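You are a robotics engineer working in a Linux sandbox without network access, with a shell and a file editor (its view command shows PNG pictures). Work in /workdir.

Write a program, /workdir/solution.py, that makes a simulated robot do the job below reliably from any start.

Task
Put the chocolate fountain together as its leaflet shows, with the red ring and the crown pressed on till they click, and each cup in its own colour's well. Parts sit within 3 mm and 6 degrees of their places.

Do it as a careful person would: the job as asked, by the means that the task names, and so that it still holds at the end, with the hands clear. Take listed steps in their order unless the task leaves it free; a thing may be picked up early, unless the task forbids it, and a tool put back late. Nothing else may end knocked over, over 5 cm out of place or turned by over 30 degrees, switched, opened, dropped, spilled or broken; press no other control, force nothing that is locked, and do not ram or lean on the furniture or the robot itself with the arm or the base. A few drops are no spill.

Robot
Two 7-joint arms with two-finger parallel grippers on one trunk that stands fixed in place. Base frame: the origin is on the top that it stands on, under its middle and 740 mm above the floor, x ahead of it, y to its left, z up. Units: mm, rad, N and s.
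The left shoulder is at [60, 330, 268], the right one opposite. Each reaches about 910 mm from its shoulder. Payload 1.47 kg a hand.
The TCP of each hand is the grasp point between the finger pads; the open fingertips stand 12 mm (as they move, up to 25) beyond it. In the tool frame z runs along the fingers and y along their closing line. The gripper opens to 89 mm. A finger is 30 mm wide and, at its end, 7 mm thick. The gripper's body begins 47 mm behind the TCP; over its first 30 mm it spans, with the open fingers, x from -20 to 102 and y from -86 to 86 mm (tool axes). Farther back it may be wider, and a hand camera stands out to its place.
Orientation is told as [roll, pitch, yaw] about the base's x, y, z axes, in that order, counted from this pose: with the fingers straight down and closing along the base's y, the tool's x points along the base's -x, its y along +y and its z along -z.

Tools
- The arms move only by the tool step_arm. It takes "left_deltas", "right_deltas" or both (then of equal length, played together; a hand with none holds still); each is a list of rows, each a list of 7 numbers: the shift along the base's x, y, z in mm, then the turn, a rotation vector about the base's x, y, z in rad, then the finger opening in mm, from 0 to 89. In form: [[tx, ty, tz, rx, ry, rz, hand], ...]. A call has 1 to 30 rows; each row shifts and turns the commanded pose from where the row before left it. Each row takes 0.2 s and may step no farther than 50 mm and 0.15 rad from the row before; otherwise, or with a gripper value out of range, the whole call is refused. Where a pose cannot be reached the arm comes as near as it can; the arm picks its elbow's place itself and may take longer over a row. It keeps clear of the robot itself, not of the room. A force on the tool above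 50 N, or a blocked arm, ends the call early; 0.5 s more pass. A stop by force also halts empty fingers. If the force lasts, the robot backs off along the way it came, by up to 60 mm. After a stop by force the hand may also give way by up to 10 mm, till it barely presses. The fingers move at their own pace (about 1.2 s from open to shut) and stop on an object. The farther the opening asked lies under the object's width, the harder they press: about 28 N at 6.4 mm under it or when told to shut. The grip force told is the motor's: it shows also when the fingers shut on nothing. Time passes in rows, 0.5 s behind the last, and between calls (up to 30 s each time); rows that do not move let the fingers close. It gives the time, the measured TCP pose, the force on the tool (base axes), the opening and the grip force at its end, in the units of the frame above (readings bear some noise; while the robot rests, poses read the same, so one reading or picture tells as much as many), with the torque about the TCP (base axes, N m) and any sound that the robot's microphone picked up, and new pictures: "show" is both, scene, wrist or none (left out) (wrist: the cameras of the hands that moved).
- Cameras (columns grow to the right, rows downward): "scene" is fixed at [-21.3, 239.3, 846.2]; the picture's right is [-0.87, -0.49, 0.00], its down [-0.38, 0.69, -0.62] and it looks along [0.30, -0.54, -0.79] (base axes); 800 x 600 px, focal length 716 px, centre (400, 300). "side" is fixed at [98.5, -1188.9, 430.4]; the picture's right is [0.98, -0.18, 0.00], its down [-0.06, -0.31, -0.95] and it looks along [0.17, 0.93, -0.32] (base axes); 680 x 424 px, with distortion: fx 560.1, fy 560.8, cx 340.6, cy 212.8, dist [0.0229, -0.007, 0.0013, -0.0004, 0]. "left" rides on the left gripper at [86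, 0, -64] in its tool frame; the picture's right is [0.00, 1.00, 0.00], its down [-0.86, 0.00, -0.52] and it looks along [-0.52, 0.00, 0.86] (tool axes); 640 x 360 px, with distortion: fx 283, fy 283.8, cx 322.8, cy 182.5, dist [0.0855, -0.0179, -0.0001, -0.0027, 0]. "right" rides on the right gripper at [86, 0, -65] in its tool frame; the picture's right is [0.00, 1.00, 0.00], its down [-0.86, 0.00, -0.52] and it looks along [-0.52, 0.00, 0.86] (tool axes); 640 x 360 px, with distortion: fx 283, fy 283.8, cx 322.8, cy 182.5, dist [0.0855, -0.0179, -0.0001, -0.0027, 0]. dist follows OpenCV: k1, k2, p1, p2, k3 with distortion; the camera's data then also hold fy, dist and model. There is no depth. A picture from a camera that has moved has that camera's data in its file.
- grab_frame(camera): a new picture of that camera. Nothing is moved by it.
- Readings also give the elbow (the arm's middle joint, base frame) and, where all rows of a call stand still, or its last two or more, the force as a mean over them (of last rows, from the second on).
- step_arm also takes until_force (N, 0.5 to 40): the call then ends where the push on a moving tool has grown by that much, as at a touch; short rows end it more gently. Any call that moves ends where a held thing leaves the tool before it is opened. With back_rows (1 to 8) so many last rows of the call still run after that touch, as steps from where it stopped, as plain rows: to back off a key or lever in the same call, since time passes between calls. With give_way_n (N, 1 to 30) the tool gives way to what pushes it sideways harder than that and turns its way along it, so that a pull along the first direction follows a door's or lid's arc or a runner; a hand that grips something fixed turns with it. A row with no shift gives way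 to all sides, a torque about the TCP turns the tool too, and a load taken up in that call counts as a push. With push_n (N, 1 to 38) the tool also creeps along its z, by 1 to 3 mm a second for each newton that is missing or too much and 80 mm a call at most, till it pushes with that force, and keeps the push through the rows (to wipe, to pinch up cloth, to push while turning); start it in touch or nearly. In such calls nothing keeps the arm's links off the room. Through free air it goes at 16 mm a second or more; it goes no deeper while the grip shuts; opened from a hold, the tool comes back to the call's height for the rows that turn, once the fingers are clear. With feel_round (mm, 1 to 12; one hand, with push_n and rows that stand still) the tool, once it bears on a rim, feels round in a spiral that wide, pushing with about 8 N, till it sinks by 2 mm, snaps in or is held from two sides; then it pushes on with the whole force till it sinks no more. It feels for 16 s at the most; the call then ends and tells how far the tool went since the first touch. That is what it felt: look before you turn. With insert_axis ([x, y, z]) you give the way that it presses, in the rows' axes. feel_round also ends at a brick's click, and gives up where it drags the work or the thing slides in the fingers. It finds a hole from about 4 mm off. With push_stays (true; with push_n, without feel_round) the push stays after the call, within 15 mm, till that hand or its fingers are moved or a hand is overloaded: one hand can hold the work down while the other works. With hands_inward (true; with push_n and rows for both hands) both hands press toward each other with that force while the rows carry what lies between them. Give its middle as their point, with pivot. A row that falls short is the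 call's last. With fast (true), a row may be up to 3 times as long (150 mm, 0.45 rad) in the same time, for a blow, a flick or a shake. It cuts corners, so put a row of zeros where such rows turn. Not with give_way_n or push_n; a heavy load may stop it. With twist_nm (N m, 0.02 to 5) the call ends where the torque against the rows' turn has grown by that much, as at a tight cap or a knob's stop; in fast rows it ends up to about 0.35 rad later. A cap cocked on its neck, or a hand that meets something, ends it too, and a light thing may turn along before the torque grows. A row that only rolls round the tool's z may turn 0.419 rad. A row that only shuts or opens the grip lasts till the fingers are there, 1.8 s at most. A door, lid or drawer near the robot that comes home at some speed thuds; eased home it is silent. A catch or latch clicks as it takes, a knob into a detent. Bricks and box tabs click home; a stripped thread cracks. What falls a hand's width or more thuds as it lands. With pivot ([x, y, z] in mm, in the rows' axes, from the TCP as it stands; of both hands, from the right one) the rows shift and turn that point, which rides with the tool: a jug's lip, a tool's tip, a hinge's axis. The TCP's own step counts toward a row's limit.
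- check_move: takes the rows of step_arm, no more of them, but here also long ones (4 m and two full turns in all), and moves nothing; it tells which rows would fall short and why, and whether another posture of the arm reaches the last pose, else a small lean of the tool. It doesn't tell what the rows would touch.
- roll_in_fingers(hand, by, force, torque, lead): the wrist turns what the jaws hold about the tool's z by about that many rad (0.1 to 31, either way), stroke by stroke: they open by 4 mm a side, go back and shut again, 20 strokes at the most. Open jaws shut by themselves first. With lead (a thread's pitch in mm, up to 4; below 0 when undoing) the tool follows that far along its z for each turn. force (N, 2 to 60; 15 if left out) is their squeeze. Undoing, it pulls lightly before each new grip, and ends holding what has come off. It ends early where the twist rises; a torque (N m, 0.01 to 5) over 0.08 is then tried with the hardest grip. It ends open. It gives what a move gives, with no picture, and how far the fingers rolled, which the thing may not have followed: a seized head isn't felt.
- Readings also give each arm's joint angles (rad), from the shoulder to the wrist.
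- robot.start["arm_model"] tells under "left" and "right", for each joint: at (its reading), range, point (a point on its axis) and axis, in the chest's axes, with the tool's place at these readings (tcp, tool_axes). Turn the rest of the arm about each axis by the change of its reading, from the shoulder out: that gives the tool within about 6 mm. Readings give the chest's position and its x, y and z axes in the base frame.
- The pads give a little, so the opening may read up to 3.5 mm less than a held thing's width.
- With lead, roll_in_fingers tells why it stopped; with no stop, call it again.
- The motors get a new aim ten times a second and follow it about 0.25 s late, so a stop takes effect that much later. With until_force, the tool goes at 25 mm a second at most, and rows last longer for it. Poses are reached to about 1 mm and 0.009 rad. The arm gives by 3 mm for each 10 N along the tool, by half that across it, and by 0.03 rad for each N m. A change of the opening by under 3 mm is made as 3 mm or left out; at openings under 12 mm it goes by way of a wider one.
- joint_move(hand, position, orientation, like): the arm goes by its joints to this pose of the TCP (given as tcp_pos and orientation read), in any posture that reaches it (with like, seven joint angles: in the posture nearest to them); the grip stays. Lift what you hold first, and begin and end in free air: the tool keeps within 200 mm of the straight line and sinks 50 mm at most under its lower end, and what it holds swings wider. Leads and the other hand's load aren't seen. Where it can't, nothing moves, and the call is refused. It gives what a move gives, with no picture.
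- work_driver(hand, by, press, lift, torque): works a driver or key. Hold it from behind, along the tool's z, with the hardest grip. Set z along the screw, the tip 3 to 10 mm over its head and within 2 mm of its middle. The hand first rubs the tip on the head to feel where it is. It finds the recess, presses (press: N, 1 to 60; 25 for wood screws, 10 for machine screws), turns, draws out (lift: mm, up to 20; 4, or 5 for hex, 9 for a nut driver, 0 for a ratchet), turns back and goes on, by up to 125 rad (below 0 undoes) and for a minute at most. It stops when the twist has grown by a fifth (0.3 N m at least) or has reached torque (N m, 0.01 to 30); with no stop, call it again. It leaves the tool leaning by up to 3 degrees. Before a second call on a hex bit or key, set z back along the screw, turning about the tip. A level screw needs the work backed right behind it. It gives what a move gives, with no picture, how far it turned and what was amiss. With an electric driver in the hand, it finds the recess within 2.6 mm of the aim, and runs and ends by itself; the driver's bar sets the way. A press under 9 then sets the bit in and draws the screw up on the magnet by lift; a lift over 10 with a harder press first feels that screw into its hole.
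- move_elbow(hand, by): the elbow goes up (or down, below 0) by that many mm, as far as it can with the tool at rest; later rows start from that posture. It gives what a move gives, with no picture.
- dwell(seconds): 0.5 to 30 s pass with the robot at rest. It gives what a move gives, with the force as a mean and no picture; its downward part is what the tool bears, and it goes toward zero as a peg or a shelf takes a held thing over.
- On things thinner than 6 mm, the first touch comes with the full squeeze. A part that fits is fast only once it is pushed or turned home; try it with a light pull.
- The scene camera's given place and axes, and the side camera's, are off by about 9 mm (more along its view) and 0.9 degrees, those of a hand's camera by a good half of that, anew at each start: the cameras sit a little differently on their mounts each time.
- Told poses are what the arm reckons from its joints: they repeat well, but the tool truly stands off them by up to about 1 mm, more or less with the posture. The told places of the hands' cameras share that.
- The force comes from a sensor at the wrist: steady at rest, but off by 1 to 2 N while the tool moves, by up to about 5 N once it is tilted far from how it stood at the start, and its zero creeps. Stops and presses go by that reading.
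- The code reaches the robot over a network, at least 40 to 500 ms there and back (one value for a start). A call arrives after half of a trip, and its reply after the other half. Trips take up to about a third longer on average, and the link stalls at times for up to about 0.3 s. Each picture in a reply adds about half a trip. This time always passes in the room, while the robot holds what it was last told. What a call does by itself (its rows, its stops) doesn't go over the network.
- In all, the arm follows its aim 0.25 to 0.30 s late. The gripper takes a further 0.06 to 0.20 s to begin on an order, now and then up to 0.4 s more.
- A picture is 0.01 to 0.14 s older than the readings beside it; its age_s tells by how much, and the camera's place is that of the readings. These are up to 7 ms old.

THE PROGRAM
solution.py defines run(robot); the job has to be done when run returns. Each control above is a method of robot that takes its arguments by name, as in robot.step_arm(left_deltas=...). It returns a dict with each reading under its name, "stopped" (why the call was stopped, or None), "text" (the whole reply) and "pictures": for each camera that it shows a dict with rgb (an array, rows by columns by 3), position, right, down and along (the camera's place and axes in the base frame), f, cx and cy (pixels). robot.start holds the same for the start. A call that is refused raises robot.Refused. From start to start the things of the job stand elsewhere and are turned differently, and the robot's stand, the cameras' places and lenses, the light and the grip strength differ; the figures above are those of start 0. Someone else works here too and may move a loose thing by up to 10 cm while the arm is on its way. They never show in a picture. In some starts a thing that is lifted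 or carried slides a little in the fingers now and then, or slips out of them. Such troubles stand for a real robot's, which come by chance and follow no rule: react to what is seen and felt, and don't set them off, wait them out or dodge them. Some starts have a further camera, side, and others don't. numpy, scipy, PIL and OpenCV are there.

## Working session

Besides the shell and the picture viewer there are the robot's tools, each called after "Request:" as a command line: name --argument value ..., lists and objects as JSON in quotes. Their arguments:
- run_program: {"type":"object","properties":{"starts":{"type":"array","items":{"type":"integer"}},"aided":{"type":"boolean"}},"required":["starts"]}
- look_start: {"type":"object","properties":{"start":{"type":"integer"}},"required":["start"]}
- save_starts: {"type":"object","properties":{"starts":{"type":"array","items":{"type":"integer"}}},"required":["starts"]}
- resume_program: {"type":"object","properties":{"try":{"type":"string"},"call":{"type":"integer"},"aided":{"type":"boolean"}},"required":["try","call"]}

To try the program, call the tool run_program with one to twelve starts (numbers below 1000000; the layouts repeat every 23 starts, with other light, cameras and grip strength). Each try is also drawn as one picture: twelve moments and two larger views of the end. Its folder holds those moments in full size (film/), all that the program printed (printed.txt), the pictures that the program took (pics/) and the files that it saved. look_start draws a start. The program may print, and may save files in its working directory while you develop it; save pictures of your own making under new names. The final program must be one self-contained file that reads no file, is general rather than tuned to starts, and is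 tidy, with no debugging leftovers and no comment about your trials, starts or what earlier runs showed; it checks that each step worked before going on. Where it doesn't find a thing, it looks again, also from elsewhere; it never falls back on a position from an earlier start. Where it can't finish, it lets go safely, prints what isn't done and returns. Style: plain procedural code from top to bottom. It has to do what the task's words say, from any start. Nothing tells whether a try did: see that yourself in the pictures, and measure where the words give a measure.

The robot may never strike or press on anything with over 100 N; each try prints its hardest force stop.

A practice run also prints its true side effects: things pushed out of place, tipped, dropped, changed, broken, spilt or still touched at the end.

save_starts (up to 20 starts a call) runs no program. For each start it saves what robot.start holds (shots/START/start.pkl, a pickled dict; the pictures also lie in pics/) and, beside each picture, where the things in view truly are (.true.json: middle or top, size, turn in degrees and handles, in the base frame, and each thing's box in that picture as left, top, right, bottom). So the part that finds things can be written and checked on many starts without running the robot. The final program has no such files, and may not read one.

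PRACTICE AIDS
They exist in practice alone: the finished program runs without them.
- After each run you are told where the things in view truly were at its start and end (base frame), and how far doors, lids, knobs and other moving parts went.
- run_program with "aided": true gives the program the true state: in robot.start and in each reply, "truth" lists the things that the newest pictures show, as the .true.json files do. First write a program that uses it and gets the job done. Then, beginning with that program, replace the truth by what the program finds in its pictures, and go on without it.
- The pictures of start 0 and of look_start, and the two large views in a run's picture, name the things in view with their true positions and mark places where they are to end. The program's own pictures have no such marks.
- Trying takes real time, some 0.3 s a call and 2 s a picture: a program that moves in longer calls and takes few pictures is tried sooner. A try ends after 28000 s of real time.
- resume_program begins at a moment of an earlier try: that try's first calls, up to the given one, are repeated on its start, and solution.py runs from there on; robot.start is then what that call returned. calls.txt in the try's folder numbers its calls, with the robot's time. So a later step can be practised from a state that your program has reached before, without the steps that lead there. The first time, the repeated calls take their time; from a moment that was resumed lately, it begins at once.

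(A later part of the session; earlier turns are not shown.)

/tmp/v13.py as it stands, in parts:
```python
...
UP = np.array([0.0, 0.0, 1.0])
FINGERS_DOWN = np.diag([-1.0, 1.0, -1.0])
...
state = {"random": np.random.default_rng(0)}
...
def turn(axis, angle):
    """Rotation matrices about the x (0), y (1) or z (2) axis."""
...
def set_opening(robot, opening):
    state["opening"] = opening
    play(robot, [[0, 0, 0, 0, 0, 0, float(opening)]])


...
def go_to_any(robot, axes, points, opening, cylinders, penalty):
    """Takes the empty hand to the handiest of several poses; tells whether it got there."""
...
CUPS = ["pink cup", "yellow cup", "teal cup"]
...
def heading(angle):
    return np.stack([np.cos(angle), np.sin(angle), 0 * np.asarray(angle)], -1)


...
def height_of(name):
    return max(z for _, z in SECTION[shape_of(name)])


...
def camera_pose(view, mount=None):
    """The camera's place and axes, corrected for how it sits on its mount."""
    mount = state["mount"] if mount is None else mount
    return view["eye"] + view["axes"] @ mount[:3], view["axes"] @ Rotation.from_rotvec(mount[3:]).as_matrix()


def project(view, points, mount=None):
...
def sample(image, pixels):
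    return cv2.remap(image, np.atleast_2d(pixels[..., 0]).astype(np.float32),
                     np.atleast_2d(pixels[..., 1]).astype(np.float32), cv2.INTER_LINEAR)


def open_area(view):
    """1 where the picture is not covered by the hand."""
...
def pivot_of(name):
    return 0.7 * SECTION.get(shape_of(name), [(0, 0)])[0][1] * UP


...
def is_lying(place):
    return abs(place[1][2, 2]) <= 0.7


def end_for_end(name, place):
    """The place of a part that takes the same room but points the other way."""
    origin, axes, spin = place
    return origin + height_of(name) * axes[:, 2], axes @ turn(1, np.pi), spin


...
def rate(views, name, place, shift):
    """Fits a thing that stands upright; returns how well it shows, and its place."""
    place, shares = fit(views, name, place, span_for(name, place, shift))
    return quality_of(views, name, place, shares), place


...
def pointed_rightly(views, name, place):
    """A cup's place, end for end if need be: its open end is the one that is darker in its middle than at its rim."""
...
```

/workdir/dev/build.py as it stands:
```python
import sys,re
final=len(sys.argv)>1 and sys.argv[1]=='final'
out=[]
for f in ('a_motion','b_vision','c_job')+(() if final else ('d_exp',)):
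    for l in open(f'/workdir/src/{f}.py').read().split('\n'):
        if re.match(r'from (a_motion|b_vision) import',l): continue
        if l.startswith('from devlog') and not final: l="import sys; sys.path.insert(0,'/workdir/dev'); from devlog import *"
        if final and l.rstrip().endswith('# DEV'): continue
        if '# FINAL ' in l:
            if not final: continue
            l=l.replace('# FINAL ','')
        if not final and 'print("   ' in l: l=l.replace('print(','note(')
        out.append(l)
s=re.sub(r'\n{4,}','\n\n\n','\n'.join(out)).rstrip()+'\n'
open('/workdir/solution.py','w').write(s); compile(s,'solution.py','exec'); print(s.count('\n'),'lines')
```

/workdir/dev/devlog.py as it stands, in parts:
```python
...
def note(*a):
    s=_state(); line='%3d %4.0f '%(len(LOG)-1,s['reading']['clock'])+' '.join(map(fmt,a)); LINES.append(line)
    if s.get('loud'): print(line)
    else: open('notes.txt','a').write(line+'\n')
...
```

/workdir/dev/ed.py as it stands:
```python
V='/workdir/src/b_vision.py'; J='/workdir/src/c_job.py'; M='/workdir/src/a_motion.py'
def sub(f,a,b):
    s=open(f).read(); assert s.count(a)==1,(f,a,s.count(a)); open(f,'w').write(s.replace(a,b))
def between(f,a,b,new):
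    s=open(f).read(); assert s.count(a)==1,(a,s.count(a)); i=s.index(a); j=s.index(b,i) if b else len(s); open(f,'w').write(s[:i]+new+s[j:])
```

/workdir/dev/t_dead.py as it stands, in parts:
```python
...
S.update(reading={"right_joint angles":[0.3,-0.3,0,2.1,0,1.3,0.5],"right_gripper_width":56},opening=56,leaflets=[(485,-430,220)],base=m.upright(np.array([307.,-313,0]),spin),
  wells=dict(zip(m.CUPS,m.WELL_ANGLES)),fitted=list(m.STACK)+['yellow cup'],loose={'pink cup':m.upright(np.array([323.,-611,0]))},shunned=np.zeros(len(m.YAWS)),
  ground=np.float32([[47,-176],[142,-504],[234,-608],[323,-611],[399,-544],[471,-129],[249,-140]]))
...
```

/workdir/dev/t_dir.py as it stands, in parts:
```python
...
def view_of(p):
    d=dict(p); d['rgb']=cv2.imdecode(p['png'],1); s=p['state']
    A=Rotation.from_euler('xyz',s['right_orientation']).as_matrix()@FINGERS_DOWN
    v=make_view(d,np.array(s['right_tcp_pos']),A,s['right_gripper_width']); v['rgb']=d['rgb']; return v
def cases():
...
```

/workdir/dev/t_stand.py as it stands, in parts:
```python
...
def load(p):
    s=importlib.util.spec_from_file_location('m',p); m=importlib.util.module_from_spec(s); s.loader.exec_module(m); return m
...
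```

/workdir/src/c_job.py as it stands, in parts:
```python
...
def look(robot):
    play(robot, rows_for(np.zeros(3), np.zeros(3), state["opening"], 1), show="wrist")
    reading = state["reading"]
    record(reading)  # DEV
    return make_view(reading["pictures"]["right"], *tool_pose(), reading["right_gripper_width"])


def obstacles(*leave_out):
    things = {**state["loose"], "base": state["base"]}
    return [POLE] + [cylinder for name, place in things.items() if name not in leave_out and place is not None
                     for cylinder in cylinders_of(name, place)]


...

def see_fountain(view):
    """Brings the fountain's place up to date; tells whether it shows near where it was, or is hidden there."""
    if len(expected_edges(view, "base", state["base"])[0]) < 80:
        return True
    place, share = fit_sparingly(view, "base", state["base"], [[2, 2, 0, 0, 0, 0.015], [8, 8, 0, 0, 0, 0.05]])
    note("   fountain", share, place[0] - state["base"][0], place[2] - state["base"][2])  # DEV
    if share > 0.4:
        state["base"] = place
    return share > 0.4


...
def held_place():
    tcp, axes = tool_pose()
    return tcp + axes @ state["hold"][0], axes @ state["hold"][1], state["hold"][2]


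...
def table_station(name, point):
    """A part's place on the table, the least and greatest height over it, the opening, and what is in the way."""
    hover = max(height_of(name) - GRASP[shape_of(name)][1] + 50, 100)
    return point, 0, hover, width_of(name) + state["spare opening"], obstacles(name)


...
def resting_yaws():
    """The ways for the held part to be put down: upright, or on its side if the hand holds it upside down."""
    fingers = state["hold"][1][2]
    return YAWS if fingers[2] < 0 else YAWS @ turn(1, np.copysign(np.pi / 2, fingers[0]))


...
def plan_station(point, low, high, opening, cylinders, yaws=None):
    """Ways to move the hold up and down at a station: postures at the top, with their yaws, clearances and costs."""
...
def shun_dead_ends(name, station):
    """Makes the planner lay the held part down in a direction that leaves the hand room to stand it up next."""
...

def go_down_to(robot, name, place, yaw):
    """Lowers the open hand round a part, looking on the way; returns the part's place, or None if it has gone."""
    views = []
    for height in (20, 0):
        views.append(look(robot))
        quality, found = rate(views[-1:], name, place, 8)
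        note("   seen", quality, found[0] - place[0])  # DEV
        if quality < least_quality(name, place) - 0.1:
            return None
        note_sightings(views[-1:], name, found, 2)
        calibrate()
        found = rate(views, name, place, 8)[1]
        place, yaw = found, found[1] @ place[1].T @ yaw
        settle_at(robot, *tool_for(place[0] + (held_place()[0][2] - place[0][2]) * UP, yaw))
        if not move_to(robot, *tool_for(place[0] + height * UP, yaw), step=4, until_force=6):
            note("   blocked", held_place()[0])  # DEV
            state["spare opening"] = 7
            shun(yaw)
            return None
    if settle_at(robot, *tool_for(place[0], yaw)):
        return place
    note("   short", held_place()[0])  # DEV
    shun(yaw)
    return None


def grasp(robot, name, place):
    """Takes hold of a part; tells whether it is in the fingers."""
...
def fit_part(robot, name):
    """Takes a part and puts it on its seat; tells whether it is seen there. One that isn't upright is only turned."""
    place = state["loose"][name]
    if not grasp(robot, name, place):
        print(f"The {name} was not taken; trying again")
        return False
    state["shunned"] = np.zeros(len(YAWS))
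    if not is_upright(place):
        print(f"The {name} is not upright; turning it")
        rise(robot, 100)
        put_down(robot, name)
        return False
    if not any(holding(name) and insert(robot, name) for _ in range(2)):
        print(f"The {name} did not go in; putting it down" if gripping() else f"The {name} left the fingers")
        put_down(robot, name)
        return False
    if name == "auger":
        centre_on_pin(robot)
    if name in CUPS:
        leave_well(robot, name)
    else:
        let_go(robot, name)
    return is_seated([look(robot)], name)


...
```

View /tmp/dir.png

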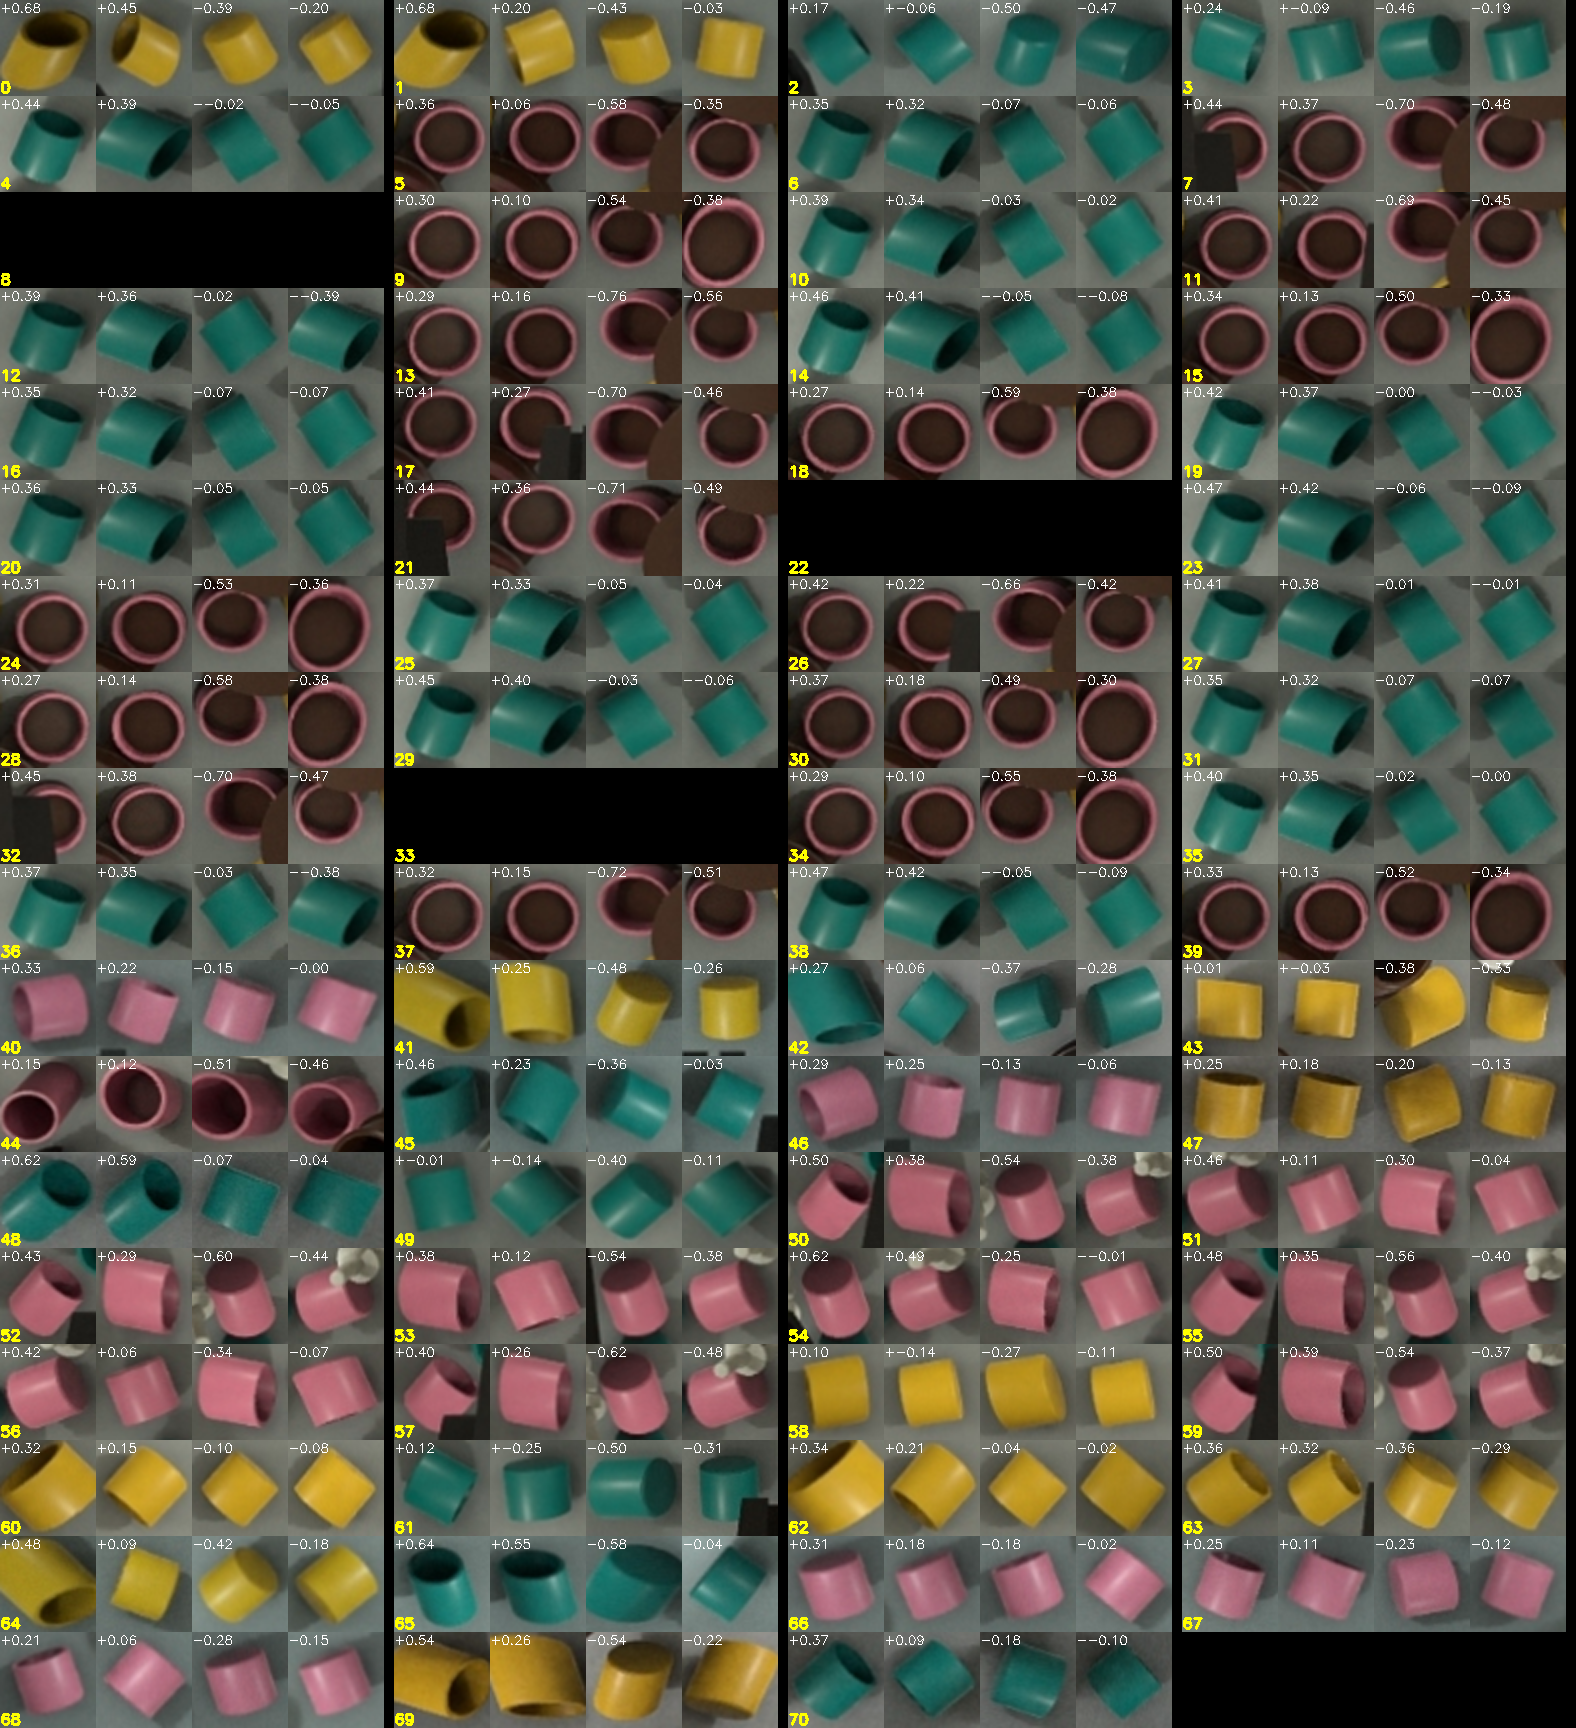

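```bash
cd /workdir/dev && cat > t_dir2.py <<'EOF'
from t_dir import *
tiles=[]
for f in sorted(glob.glob('/workdir/runs/0[234]*start2[0-9][0-9][0-9]/log.pkl')):
    if '025_' in f: continue
    L=pickle.load(open(f,'rb'))
    for i in range(1,len(L)):
        if L[i]['tag']=='go_down_to' and L[i-1]['tag']=='go_down_to' and L[i]['state']['right_tcp_pos'][2]<L[i-1]['state']['right_tcp_pos'][2]-40:
            state.update(L[i]['mem']); state['reading']=L[i]['state']; o,A,_=C.held_place(); p=(o-20*UP,A,0)
            if not is_lying(p): continue
            row=[]
            for x in L[i-1:i+1]:
                v=view_of(x); t=cv2.resize(v['rgb'][...,::-1],(200,112),interpolation=cv2.INTER_AREA)
                ray=(camera_pose(v)[0]-p[0])@p[1]-pivot_of('pink cup'); face=ray[2]/np.linalg.norm(ray)
                pl=p if face>0 else end_for_end('pink cup',p)
                rings = np.array([4, 8, 12, 18.4])[:, None, None] * heading(np.arange(0, 6.2, 0.26)) + 34 * UP
                px=project(v,pl[0]+rings@pl[1].T); light=sample(v['colours'],px).mean(-1)
                cv2.putText(t,'f%.2f c%.2f o%d'%(face,light[3].mean()-light[:3].mean(),sample(open_area(v),px).min()>0.9),(0,12),0,0.45,(255,255,255),1); row.append(t)
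            t=np.hstack(row); cv2.putText(t,f.split('/')[-2][:3]+f.split('/')[-2][-4:]+' %d'%i,(0,108),0,0.45,(0,255,255),1); tiles.append(t)
tiles+=[0*tiles[0]]*(-len(tiles)%4)
cv2.imwrite('/tmp/dir.png',np.vstack([np.hstack(tiles[i:i+4]) for i in range(0,len(tiles),4)])); print(len(tiles))
EOF
timeout 300 python3 t_dir2.py
```

```text
28
```

View /tmp/dir.png

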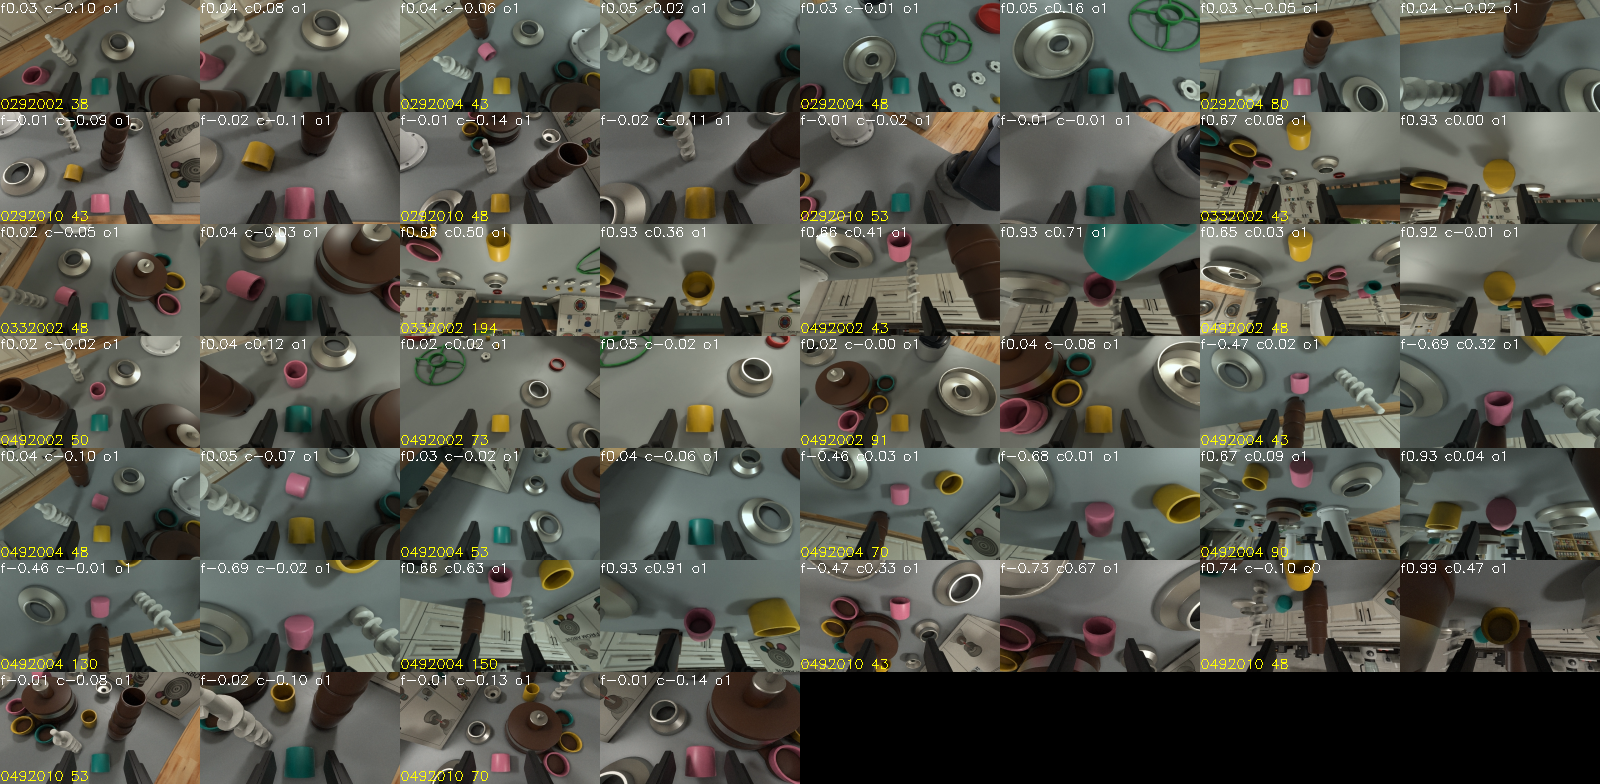

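```bash
cd /workdir/dev && cat > /tmp/e13b.py <<'EOF'
from ed import *
sub(J, '''def see_fountain(view):''', '''def study_lying_cup(robot, name, place):
    """A lying cup's place after a close look at one of its ends, which tells the way that it points."""
    along, aside = place[1][:, 2], np.tile([0, 0.35, -0.35], 2)
    facing = np.arctan2(along[1], along[0]) + aside + np.repeat([0, np.pi], 3)
    points = place[0] + height_of(name) / 2 * along - 80 * heading(facing) + 100 * UP
    set_opening(robot, 60)
    if not go_to_any(robot, turn(2, facing) @ FINGERS_DOWN, points, 60, obstacles(), 10 * np.abs(aside)):
        note("   no look at the end")  # DEV
        return place
    views = [look(robot)]
    quality, found = rate(views, name, place, 8)
    note("   end", quality, found[0] - place[0], "kept" if pointed_rightly(views, name, found) is found else "FLIPPED")  # DEV
    return pointed_rightly(views, name, found) if quality > 0.45 else place


def see_fountain(view):''')
sub(J, '''    place = state["loose"][name]
    if not grasp(robot, name, place):
''', '''    place = state["loose"][name]
    if name in CUPS and is_lying(place):
        place = state["loose"][name] = study_lying_cup(robot, name, place)
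    if not grasp(robot, name, place):
''')
EOF
PYTHONPATH=. python3 /tmp/e13b.py && cat > /tmp/t_us.py <<'EOF'
from t_dir import *
L=pickle.load(open('/workdir/runs/049_start2004/log.pkl','rb'))
for i in (111,131):
    state.update(L[i]['mem']); state['reading']=L[i]['state']; state['spare opening']=16; state['opening']=31; state['left arm']=np.array([[300.,430,380,50]]); state['shunned']=np.zeros(36)
    n='pink cup'; st=C.table_station(n,np.array([270.,-520,20])); C.shun_dead_ends(n,st); print(i,np.nonzero(state['shunned']==0)[0], np.degrees(np.arctan2(*C.resting_yaws()[state['shunned']==0][:,1::-1,2].T)).round())
    q,y,g,c=C.plan_station(*st); print(sorted(set(np.degrees(np.arctan2(y[:,1,2],y[:,0,2])).round())))
EOF
PYTHONPATH=. timeout 200 python3 /tmp/t_us.py
```

```text
Traceback (most recent call last):
  File "/tmp/t_us.py", line 1, in <module>
    from t_dir import *
  File "/workdir/dev/t_dir.py", line 1, in <module>
    from fin import *
  File "/workdir/dev/fin.py", line 2, in <module>
    from vis import *
  File "/workdir/dev/vis.py", line 2, in <module>
    from common import *
  File "/workdir/dev/common.py", line 1, in <module>
    import pickle, json, glob, os, numpy as np, cv2
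ModuleNotFoundError: No module named 'cv2'
```

```bash
cd /workdir/dev && grep -c study_lying_cup ../src/c_job.py; cp /tmp/t_us.py t_us.py; timeout 200 python3 t_us.py
```

```text
2
111 [ 0 22 23 24 25 26 27 28 29 35] [180.  40.  50.  60.  70.  80.  90. 100. 110. 170.]
[np.float64(-120.0), np.float64(-110.0), np.float64(-100.0), np.float64(-90.0), np.float64(-80.0), np.float64(-10.0)]
131 [ 4  5  6  7  8  9 10 11 17 18] [ 40.  50.  60.  70.  80.  90. 100. 110. 170. 180.]
[np.float64(40.0), np.float64(90.0), np.float64(100.0), np.float64(110.0)]
```

```bash
cd /workdir && python3 dev/build.py
```

```text
1862 lines
```

Request:
run_program --starts '[2002,2004,2010,2017]'

```text
start 2002: the program ran to its end; ended at 1907 s after 875 calls; force stops 0; side effects: none; picture: runs/050_start2002/film.png
truly, at the start (base frame, mm): fountain base middle [258.0, -75.0, 44.0], turned -176.0 degrees; fountain bowl middle [92.0, 149.0, 14.0], turned -100.0 degrees; fountain auger middle [368.0, -330.0, 61.0], turned -73.0 degrees; fountain tower middle [454.0, -269.0, 68.0], turned -15.0 degrees; large fountain tier middle [237.0, -283.0, 14.0], turned 55.0 degrees; medium fountain tier middle [434.0, 120.0, 14.0], turned -38.0 degrees; small fountain tier middle [432.0, -24.0, 14.0], turned -118.0 degrees; topping cup middle [449.0, -345.0, 17.0], turned 127.0 degrees; topping cup middle [493.0, -181.0, 17.0], turned -114.0 degrees; topping cup middle [407.0, -191.0, 17.0], turned -2.0 degrees; sealing ring middle [555.0, 141.0, 5.0], turned 100.0 degrees; fountain crown middle [455.0, -115.0, 12.0], turned -90.0 degrees; spinner crank middle [764.0, 50.0, 288.0], turned to 0.0 degrees (shut 0.0, open 360.0); fountain leaflet middle [637.0, -171.0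, 133.0], turned -91.0 degrees; feeder flower middle [406.0, 312.0, 5.0], turned -39.0 degrees; lid middle [770.0, 230.0, 354.0], turned 170.0 degrees
truly, at the end (base frame, mm): fountain base middle [258.0, -75.0, 44.0], turned -176.0 degrees; fountain bowl middle [92.0, 149.0, 14.0], turned -100.0 degrees; fountain auger middle [368.0, -330.0, 61.0], turned -73.0 degrees; fountain tower middle [454.0, -269.0, 68.0], turned -15.0 degrees; large fountain tier middle [237.0, -283.0, 14.0], turned 55.0 degrees; medium fountain tier middle [434.0, 120.0, 14.0], turned -38.0 degrees; small fountain tier middle [432.0, -24.0, 14.0], turned -118.0 degrees; topping cup middle [315.0, -27.0, 27.0], turned 1.0 degrees; topping cup middle [254.0, -7.0, 27.0], turned -60.0 degrees; topping cup middle [195.0, -33.0, 27.0], turned 69.0 degrees; sealing ring middle [555.0, 141.0, 5.0], turned 100.0 degrees; fountain crown middle [452.0, -111.0, 12.0], turned -90.0 degrees; perch ring middle [280.0, 380.0, 12.0], turned -90.0 degrees; feeder flower middle [405.0, 433.0, 5.0], turned -73.0 degrees; feeder basin middle [295.0, 550.0, 12.0], turned -90.0 degrees; feeder flower middle [405.0, 372.0, 5.0], turned -56.0 degrees
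truly, parts that move: spinner crank turns from 0 (shut) to 360 (open) degrees: 0 at the start, 0 to 0 on the way, 0 at the end
The pink cup is not upright; turning it
The yellow cup is not upright; turning it
The teal cup is not upright; turning it
The pink cup is not upright; turning it
The yellow cup was not taken; trying again
The teal cup is not upright; turning it
The yellow cup was not taken; trying again
The yellow cup was not taken; trying again
The yellow cup was not taken; trying again
The yellow cup was not taken; trying again
The yellow cup was not taken; trying again
The yellow cup was not taken; trying again
The yellow cup is not upright; turning it
Not done: bowl, ring, auger, tower, large tier, medium tier, small tier, crown

start 2004: the program ran to its end; ended at 827 s after 465 calls; force stops 0; side effects: none; picture: runs/050_start2004/film.png
truly, at the start (base frame, mm): fountain base middle [231.0, -309.0, 44.0], turned -98.0 degrees; fountain bowl middle [182.0, -90.0, 14.0], turned -152.0 degrees; fountain auger middle [352.0, -549.0, 61.0], turned -109.0 degrees; fountain tower middle [232.0, -617.0, 68.0], turned -94.0 degrees; large fountain tier middle [134.0, -503.0, 14.0], turned -65.0 degrees; medium fountain tier middle [345.0, -146.0, 14.0], turned 3.0 degrees; small fountain tier middle [395.0, -260.0, 14.0], turned -92.0 degrees; topping cup middle [420.0, -573.0, 17.0], turned 148.0 degrees; topping cup middle [318.0, -460.0, 17.0], turned -90.0 degrees; topping cup middle [503.0, -140.0, 17.0], turned -81.0 degrees; sealing ring middle [359.0, -6.0, 5.0], turned 81.0 degrees; fountain crown middle [405.0, -381.0, 12.0], turned 51.0 degrees; salad oil bottle middle [720.0, -20.0, 259.0], turned 170.0 degrees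; lid middle [720.0, -20.0, 354.0], turned 170.0 degrees; bee guard middle [412.0, 70.0, 7.0], turned -90.0 degrees; feeder flower middle [356.0, 62.0, 5.0], turned -39.0 degrees
truly, at the end (base frame, mm): fountain base middle [231.0, -309.0, 44.0], turned -98.0 degrees; fountain bowl middle [182.0, -90.0, 14.0], turned -152.0 degrees; fountain auger middle [352.0, -549.0, 61.0], turned -109.0 degrees; fountain tower middle [232.0, -617.0, 68.0], turned -94.0 degrees; large fountain tier middle [134.0, -503.0, 14.0], turned -65.0 degrees; medium fountain tier middle [345.0, -146.0, 14.0], turned 3.0 degrees; small fountain tier middle [395.0, -260.0, 14.0], turned -92.0 degrees; topping cup middle [195.0, -243.0, 27.0], turned 90.0 degrees; topping cup middle [165.0, -299.0, 27.0], turned -104.0 degrees; topping cup middle [178.0, -363.0, 27.0], turned -108.0 degrees; sealing ring middle [359.0, -6.0, 5.0], turned 81.0 degrees; fountain crown middle [405.0, -381.0, 12.0], turned 51.0 degrees; ant moat middle [350.0, 405.0, 11.0], turned -90.0 degrees; feeder basin middle [245.0, 300.0, 12.0], turned -90.0 degrees; feeder leaflet middle [584.0, 410.0, 133.0], turned -90.0 degrees; feeder flower middle [355.0, 244.0, 5.0], turned -90.0 degrees
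truly, parts that move: spinner crank turns from 0 (shut) to 360 (open) degrees: 0 at the start, 0 to 0 on the way, 0 at the end
The pink cup is not upright; turning it
The yellow cup is not upright; turning it
The teal cup is not upright; turning it
The pink cup is not upright; turning it
The yellow cup is not upright; turning it
The teal cup is not upright; turning it
Not done: bowl, ring, auger, tower, large tier, medium tier, small tier, crown

start 2010: the program ran to its end; ended at 1136 s after 579 calls; force stops 0; side effects: none; picture: runs/050_start2010/film.png
truly, at the start (base frame, mm): fountain base middle [317.0, -288.0, 44.0], turned -90.0 degrees; fountain bowl middle [271.0, -99.0, 14.0], turned -86.0 degrees; fountain auger middle [295.0, -427.0, 61.0], turned -122.0 degrees; fountain tower middle [396.0, -478.0, 68.0], turned 4.0 degrees; large fountain tier middle [178.0, -510.0, 14.0], turned -163.0 degrees; medium fountain tier middle [472.0, -119.0, 14.0], turned -89.0 degrees; small fountain tier middle [468.0, -238.0, 14.0], turned -92.0 degrees; topping cup middle [394.0, -552.0, 17.0], turned 13.0 degrees; topping cup middle [471.0, -464.0, 17.0], turned 143.0 degrees; topping cup middle [165.0, -260.0, 17.0], turned -139.0 degrees; sealing ring middle [473.0, -1.0, 5.0], turned 31.0 degrees; fountain crown middle [477.0, -362.0, 12.0], turned -93.0 degrees; lid middle [770.0, 30.0, 354.0], turned 170.0 degrees; salad oil bottle middle [770.0, 30.0, 259.0], turned 170.0 degrees; spinner crank middle [764.0, -150.0, 288.0], turned to 0.0 degrees (shut 0.0, open 360.0); bee guard middle [462.0, 120.0, 7.0], turned -90.0 degrees
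truly, at the end (base frame, mm): fountain base middle [317.0, -288.0, 44.0], turned -90.0 degrees; fountain bowl middle [271.0, -99.0, 14.0], turned -86.0 degrees; fountain auger middle [295.0, -427.0, 61.0], turned -122.0 degrees; fountain tower middle [396.0, -478.0, 68.0], turned 4.0 degrees; large fountain tier middle [178.0, -510.0, 14.0], turned -163.0 degrees; medium fountain tier middle [472.0, -119.0, 14.0], turned -89.0 degrees; small fountain tier middle [468.0, -238.0, 14.0], turned -92.0 degrees; topping cup middle [273.0, -228.0, 27.0], turned -81.0 degrees; topping cup middle [250.0, -289.0, 27.0], turned -56.0 degrees; topping cup middle [272.0, -349.0, 27.0], turned -66.0 degrees; sealing ring middle [473.0, -1.0, 5.0], turned 31.0 degrees; fountain crown middle [477.0, -362.0, 12.0], turned -93.0 degrees; feeder basin middle [295.0, 350.0, 12.0], turned -90.0 degrees; ant moat middle [400.0, 455.0, 11.0], turned -90.0 degrees; feeder flower middle [405.0, 294.0, 5.0], turned -90.0 degrees; bee guard middle [462.0, 285.0, 7.0], turned -90.0 degrees
truly, parts that move: spinner crank turns from 0 (shut) to 360 (open) degrees: 0 at the start, 0 to 0 on the way, 0 at the end
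The pink cup is not upright; turning it
The yellow cup is not upright; turning it
The teal cup is not upright; turning it
The pink cup is not upright; turning it
The yellow cup is not upright; turning it
The teal cup is not upright; turning it
The pink cup is not upright; turning it
The teal cup was not taken; trying again
Not done: bowl, ring, auger, tower, large tier, medium tier, small tier, crown

start 2017: the program ran to its end; ended at 864 s after 465 calls; force stops 0; side effects: none; picture: runs/050_start2017/film.png
truly, at the start (base frame, mm): fountain base middle [274.0, -262.0, 44.0], turned -93.0 degrees; fountain bowl middle [139.0, -71.0, 14.0], turned -14.0 degrees; fountain auger middle [498.0, -468.0, 61.0], turned -122.0 degrees; fountain tower middle [436.0, -539.0, 68.0], turned -110.0 degrees; large fountain tier middle [185.0, -441.0, 14.0], turned -13.0 degrees; medium fountain tier middle [456.0, -212.0, 14.0], turned -175.0 degrees; small fountain tier middle [550.0, -99.0, 14.0], turned -178.0 degrees; topping cup middle [342.0, -467.0, 17.0], turned 179.0 degrees; topping cup middle [451.0, -385.0, 17.0], turned 113.0 degrees; topping cup middle [308.0, -551.0, 17.0], turned 27.0 degrees; sealing ring middle [324.0, -8.0, 5.0], turned -28.0 degrees; fountain crown middle [443.0, -310.0, 12.0], turned -159.0 degrees; fountain leaflet middle [634.0, -380.0, 133.0], turned -90.0 degrees; salad oil bottle middle [770.0, 30.0, 259.0], turned 170.0 degrees; bee guard middle [462.0, 120.0, 7.0], turned -90.0 degrees; lid middle [770.0, 30.0, 354.0], turned 170.0 degrees
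truly, at the end (base frame, mm): fountain base middle [274.0, -262.0, 44.0], turned -93.0 degrees; fountain bowl middle [139.0, -71.0, 14.0], turned -14.0 degrees; fountain auger middle [498.0, -468.0, 61.0], turned -122.0 degrees; fountain tower middle [436.0, -539.0, 68.0], turned -110.0 degrees; large fountain tier middle [185.0, -441.0, 14.0], turned -13.0 degrees; medium fountain tier middle [456.0, -212.0, 14.0], turned -175.0 degrees; small fountain tier middle [550.0, -99.0, 14.0], turned -178.0 degrees; topping cup middle [232.0, -200.0, 27.0], turned 32.0 degrees; topping cup middle [207.0, -258.0, 27.0], turned 85.0 degrees; topping cup middle [226.0, -321.0, 27.0], turned 45.0 degrees; sealing ring middle [324.0, -8.0, 5.0], turned -28.0 degrees; fountain crown middle [443.0, -310.0, 12.0], turned -159.0 degrees; feeder basin middle [295.0, 350.0, 12.0], turned -90.0 degrees; ant moat middle [400.0, 455.0, 11.0], turned -90.0 degrees; feeder flower middle [405.0, 294.0, 5.0], turned -90.0 degrees; bee guard middle [462.0, 285.0, 7.0], turned -90.0 degrees
truly, parts that move: spinner crank turns from 0 (shut) to 360 (open) degrees: 0 at the start, 0 to 0 on the way, 0 at the end
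The pink cup is not upright; turning it
The yellow cup is not upright; turning it
The teal cup is not upright; turning it
The pink cup is not upright; turning it
The yellow cup is not upright; turning it
The teal cup is not upright; turning it
Not done: bowl, ring, auger, tower, large tier, medium tier, small tier, crown
```

```bash
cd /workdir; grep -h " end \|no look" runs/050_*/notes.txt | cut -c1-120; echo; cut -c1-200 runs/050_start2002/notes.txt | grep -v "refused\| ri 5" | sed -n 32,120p
```

```text
 40  372    end 0.94 [0.0 0.8 0.0] FLIPPED
 46  445    end 0.81 [-1.1 -1.6 0.0] FLIPPED
 49  477    end 0.94 [-1.0 -0.7 0.0] kept
 73  720    end 0.94 [-0.6 0.2 0.0] kept
 91  864    end 0.94 [-1.0 0.0 0.0] kept
109 1010    end 0.93 [-0.9 -0.8 0.0] kept
127 1147    end 0.95 [-0.1 0.1 0.0] kept
145 1287    end 0.95 [-0.4 -1.0 0.0] kept
163 1428    end 0.95 [-0.6 0.1 0.0] kept
181 1576    end 0.94 [-0.6 0.2 0.0] kept
213 1904 end rss 259 cpu 349.97
 42  359    end 0.89 [-0.7 -0.0 0.0] kept
 48  418    end 0.94 [-0.8 0.9 0.0] kept
 54  478    end 0.94 [-0.5 -0.2 0.0] kept
 89  823 end rss 235 cpu 115.10
 42  367    end 0.85 [1.2 2.4 0.0] kept
 48  420    end 0.91 [-0.1 0.2 0.0] kept
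 54  490    end 0.16 [0.7 0.5 0.0] kept
 72  632    end 0.82 [-0.5 0.2 0.0] kept
127 1132 end rss 234 cpu 174.69
 42  372    end 0.83 [-0.5 -0.3 0.0] kept
 48  432    end 0.98 [0.5 0.6 0.0] FLIPPED
 54  499    end 0.95 [0.5 0.6 0.0] kept
 89  861 end rss 243 cpu 126.98

 42  390    seen 0.79 [-0.5 -0.7 0.0]
 43  396    held 0.40 [0.1 -1.2 -0.0] -0.00 37.50
 43  410    carried True False 11.22 [] None
 44  411    held 0.92 [0.3 0.5 0.0] -0.00 37.50
 45  420    held 0.91 [-0.0 -0.2 -0.0] -0.00 37.50
 45  428    put down [340.5 -259.9 2.2]
 45  433 turning yellow cup True [495.1 -125.0 20.0] [0.3 -1.0 -0.0]
 46  445    end 0.81 [-1.1 -1.6 0.0] FLIPPED
 46  445 yellow cup lying lean 1.00 1.69
 47  454    seen 0.90 [0.0 2.7 0.0]
 48  463    seen 0.85 [-0.3 -1.0 0.0]
 48  469    blocked [504.6 -157.4 27.6]
 48  471 turning teal cup False [368.6 -200.8 20.0] [0.5 0.9 0.0]
 49  477    end 0.94 [-1.0 -0.7 0.0] kept
 49  477 teal cup lying lean -0.65 9.20
 50  491    seen 0.83 [0.1 0.1 0.0]
 51  500    seen 0.83 [-0.3 -0.1 0.0]
 52  509    held 0.56 [-0.0 0.6 0.0] -0.00 38.10
 52  520    carried True False 12.18 [] None
 53  525    held 0.76 [0.0 0.0 0.0] -0.00 38.10
 54  533    held 0.75 [-0.0 -0.0 -0.0] -0.00 38.10
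 54  541    put down [379.7 -189.9 1.3]
 66  610 survey 12 0.94 [259.1 -100.4 0.0] 1.63 (538.98 -170.72 220) ([3.4 -0.8 4.3 1.9 -2.8 -0.5] 0.24)
 66  610 pink cup lean 0.70 10.00
 67  646    seen 0.99 [-0.4 1.0 0.0]
 68  656    seen 0.94 [-0.3 -0.2 0.0]
 69  667    held 0.82 [-0.4 0.9 -0.0] -0.00 36.90
 69  678    carried True True 15.97 [(0.04, 1, 50), (0.08, 1, 65), (0.01, 1, 79), (0.01, 1, 81), (0.04, 0, 101)] None
 70  679    held 0.83 [-0.9 0.1 -0.0] -0.00 36.90
 70  679    fountain 0.91 [-0.5 -0.0 0.0] 0.00
 71  687    held 0.84 [0.2 -0.0 0.0] -0.00 36.90
 71  687    fountain 0.92 [0.1 -0.1 0.0] -0.00
 71  697    lowered True [0.3 -0.3 -0.4] 
 71  701    pressed [0.2 0.0 -0.1]  4 [[0, 0, 3], [0, -1, 5], [0, 0, 7], [-1, -1, 11]] 36.90
 71  706    drawn [0.6 0.3 0.6] [0.0 0.2 -0.3]
 72  713    seated 0.95 [0.3 -0.4 1.7]
 72  713 step pink cup True
 73  720    end 0.94 [-0.6 0.2 0.0] kept
 73  720 yellow cup lying lean -0.65 2.81
 74  732    seen 0.88 [-0.6 -0.0 0.0]
 75  742    seen 0.88 [-0.5 -0.3 0.0]
 75  748    blocked [503.4 -157.2 27.3]
 87  818 survey 12 0.92 [258.9 -100.9 0.0] 1.63 (538.98 -170.72 220) ([3.4 -0.9 4.3 1.7 -2.7 -0.6] 0.24)
 90  858 study 3 [258.9 -101.2 0.0] 1.63 ([3.4 -0.8 4.3 1.8 -2.7 -0.6] 0.25)
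 91  864    end 0.94 [-1.0 0.0 0.0] kept
 91  864 yellow cup lying lean -0.65 3.81
 92  874    seen 0.86 [-1.0 0.7 0.0]
 93  884    seen 0.88 [-0.7 -0.7 0.0]
 93  890    blocked [504.4 -158.3 25.2]
105  957 survey 12 0.91 [258.9 -100.8 0.0] 1.63 (538.98 -170.72 220) ([3.4 -0.9 4.4 1.8 -2.8 -0.6] 0.24)
108 1004 study 3 [258.5 -100.2 0.0] 1.63 ([3.4 -0.8 4.3 1.8 -2.8 -0.6] 0.26)
109 1010    end 0.93 [-0.9 -0.8 0.0] kept
109 1010 yellow cup lying lean -0.65 3.81
110 1023    seen 0.88 [-0.7 0.1 0.0]
111 1029    seen 0.89 [-0.5 -0.2 0.0]
111 1032    blocked [504.4 -157.0 25.5]
123 1096 survey 12 0.93 [258.8 -100.9 0.0] 1.63 (538.98 -170.72 220) ([3.4 -0.8 4.3 1.9 -2.8 -0.5] 0.25)
126 1142 study 3 [258.5 -100.4 0.0] 1.63 ([3.4 -0.8 4.3 1.9 -2.8 -0.5] 0.26)
127 1147    end 0.95 [-0.1 0.1 0.0] kept
127 1147 yellow cup lying lean -0.65 3.81
128 1160    seen 0.88 [-1.0 0.3 0.0]
129 1170    seen 0.89 [-0.4 -0.5 0.0]
129 1173    blocked [504.9 -157.4 25.4]
141 1235 survey 12 0.92 [258.9 -100.9 0.0] 1.63 (538.98 -170.72 220) ([3.4 -0.8 4.3 1.9 -2.8 -0.5] 0.27)
144 1282 study 3 [258.5 -100.2 0.0] 1.63 ([3.5 -0.8 4.3 1.9 -2.8 -0.5] 0.27)
145 1287    end 0.95 [-0.4 -1.0 0.0] kept
145 1287 yellow cup lying lean -0.65 3.81
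146 1303    seen 0.86 [-1.1 0.4 0.0]
147 1313    seen 0.88 [-0.4 -0.3 0.0]
147 1319    blocked [504.0 -156.8 25.0]
159 1379 survey 12 0.91 [259.1 -100.7 0.0] 1.63 (538.98 -170.72 220) ([3.5 -0.8 4.4 1.9 -2.8 -0.5] 0.27)
162 1424 study 3 [258.4 -100.4 0.0] 1.63 ([3.5 -0.8 4.3 1.9 -2.8 -0.5] 0.28)
163 1428    end 0.95 [-0.6 0.1 0.0] kept
163 1428 yellow cup lying lean -0.65 3.81
164 1441    seen 0.87 [-0.9 -0.3 0.0]
165 1451    seen 0.88 [-0.7 -0.3 0.0]
165 1457    blocked [503.9 -158.4 24.1]
177 1525 survey 12 0.93 [259.0 -101.0 0.0] 1.63 (538.98 -170.72 220) ([3.5 -0.8 4.3 1.9 -2.8 -0.5] 0.29)
180 1570 study 3 [259.1 -101.3 0.0] 1.63 ([3.5 -0.8 4.3 1.9 -2.8 -0.5] 0.29)
181 1576    end 0.94 [-0.6 0.2 0.0] kept
181 1576 yellow cup lying lean 1.00 4.01
182 1588    seen 0.91 [-0.3 1.1 0.0]
183 1596    seen 0.88 [-0.2 -1.5 0.0]
184 1605    held 0.69 [-0.1 0.6 -0.0] 0.00 38.10
184 1615    carried True False 16.86 [] None
185 1619    held 0.95 [-1.3 -0.3 -3.0] 0.00 38.10
186 1627    held 0.94 [0.1 -0.2 0.0] 0.00 38.10
186 1636    put down [289.6 110.3 -0.7]
198 1705 survey 12 0.92 [258.9 -100.9 0.0] 1.63 (538.98 -170.72 220) ([3.5 -0.8 4.4 1.9 -2.8 -0.5] 0.29)
```

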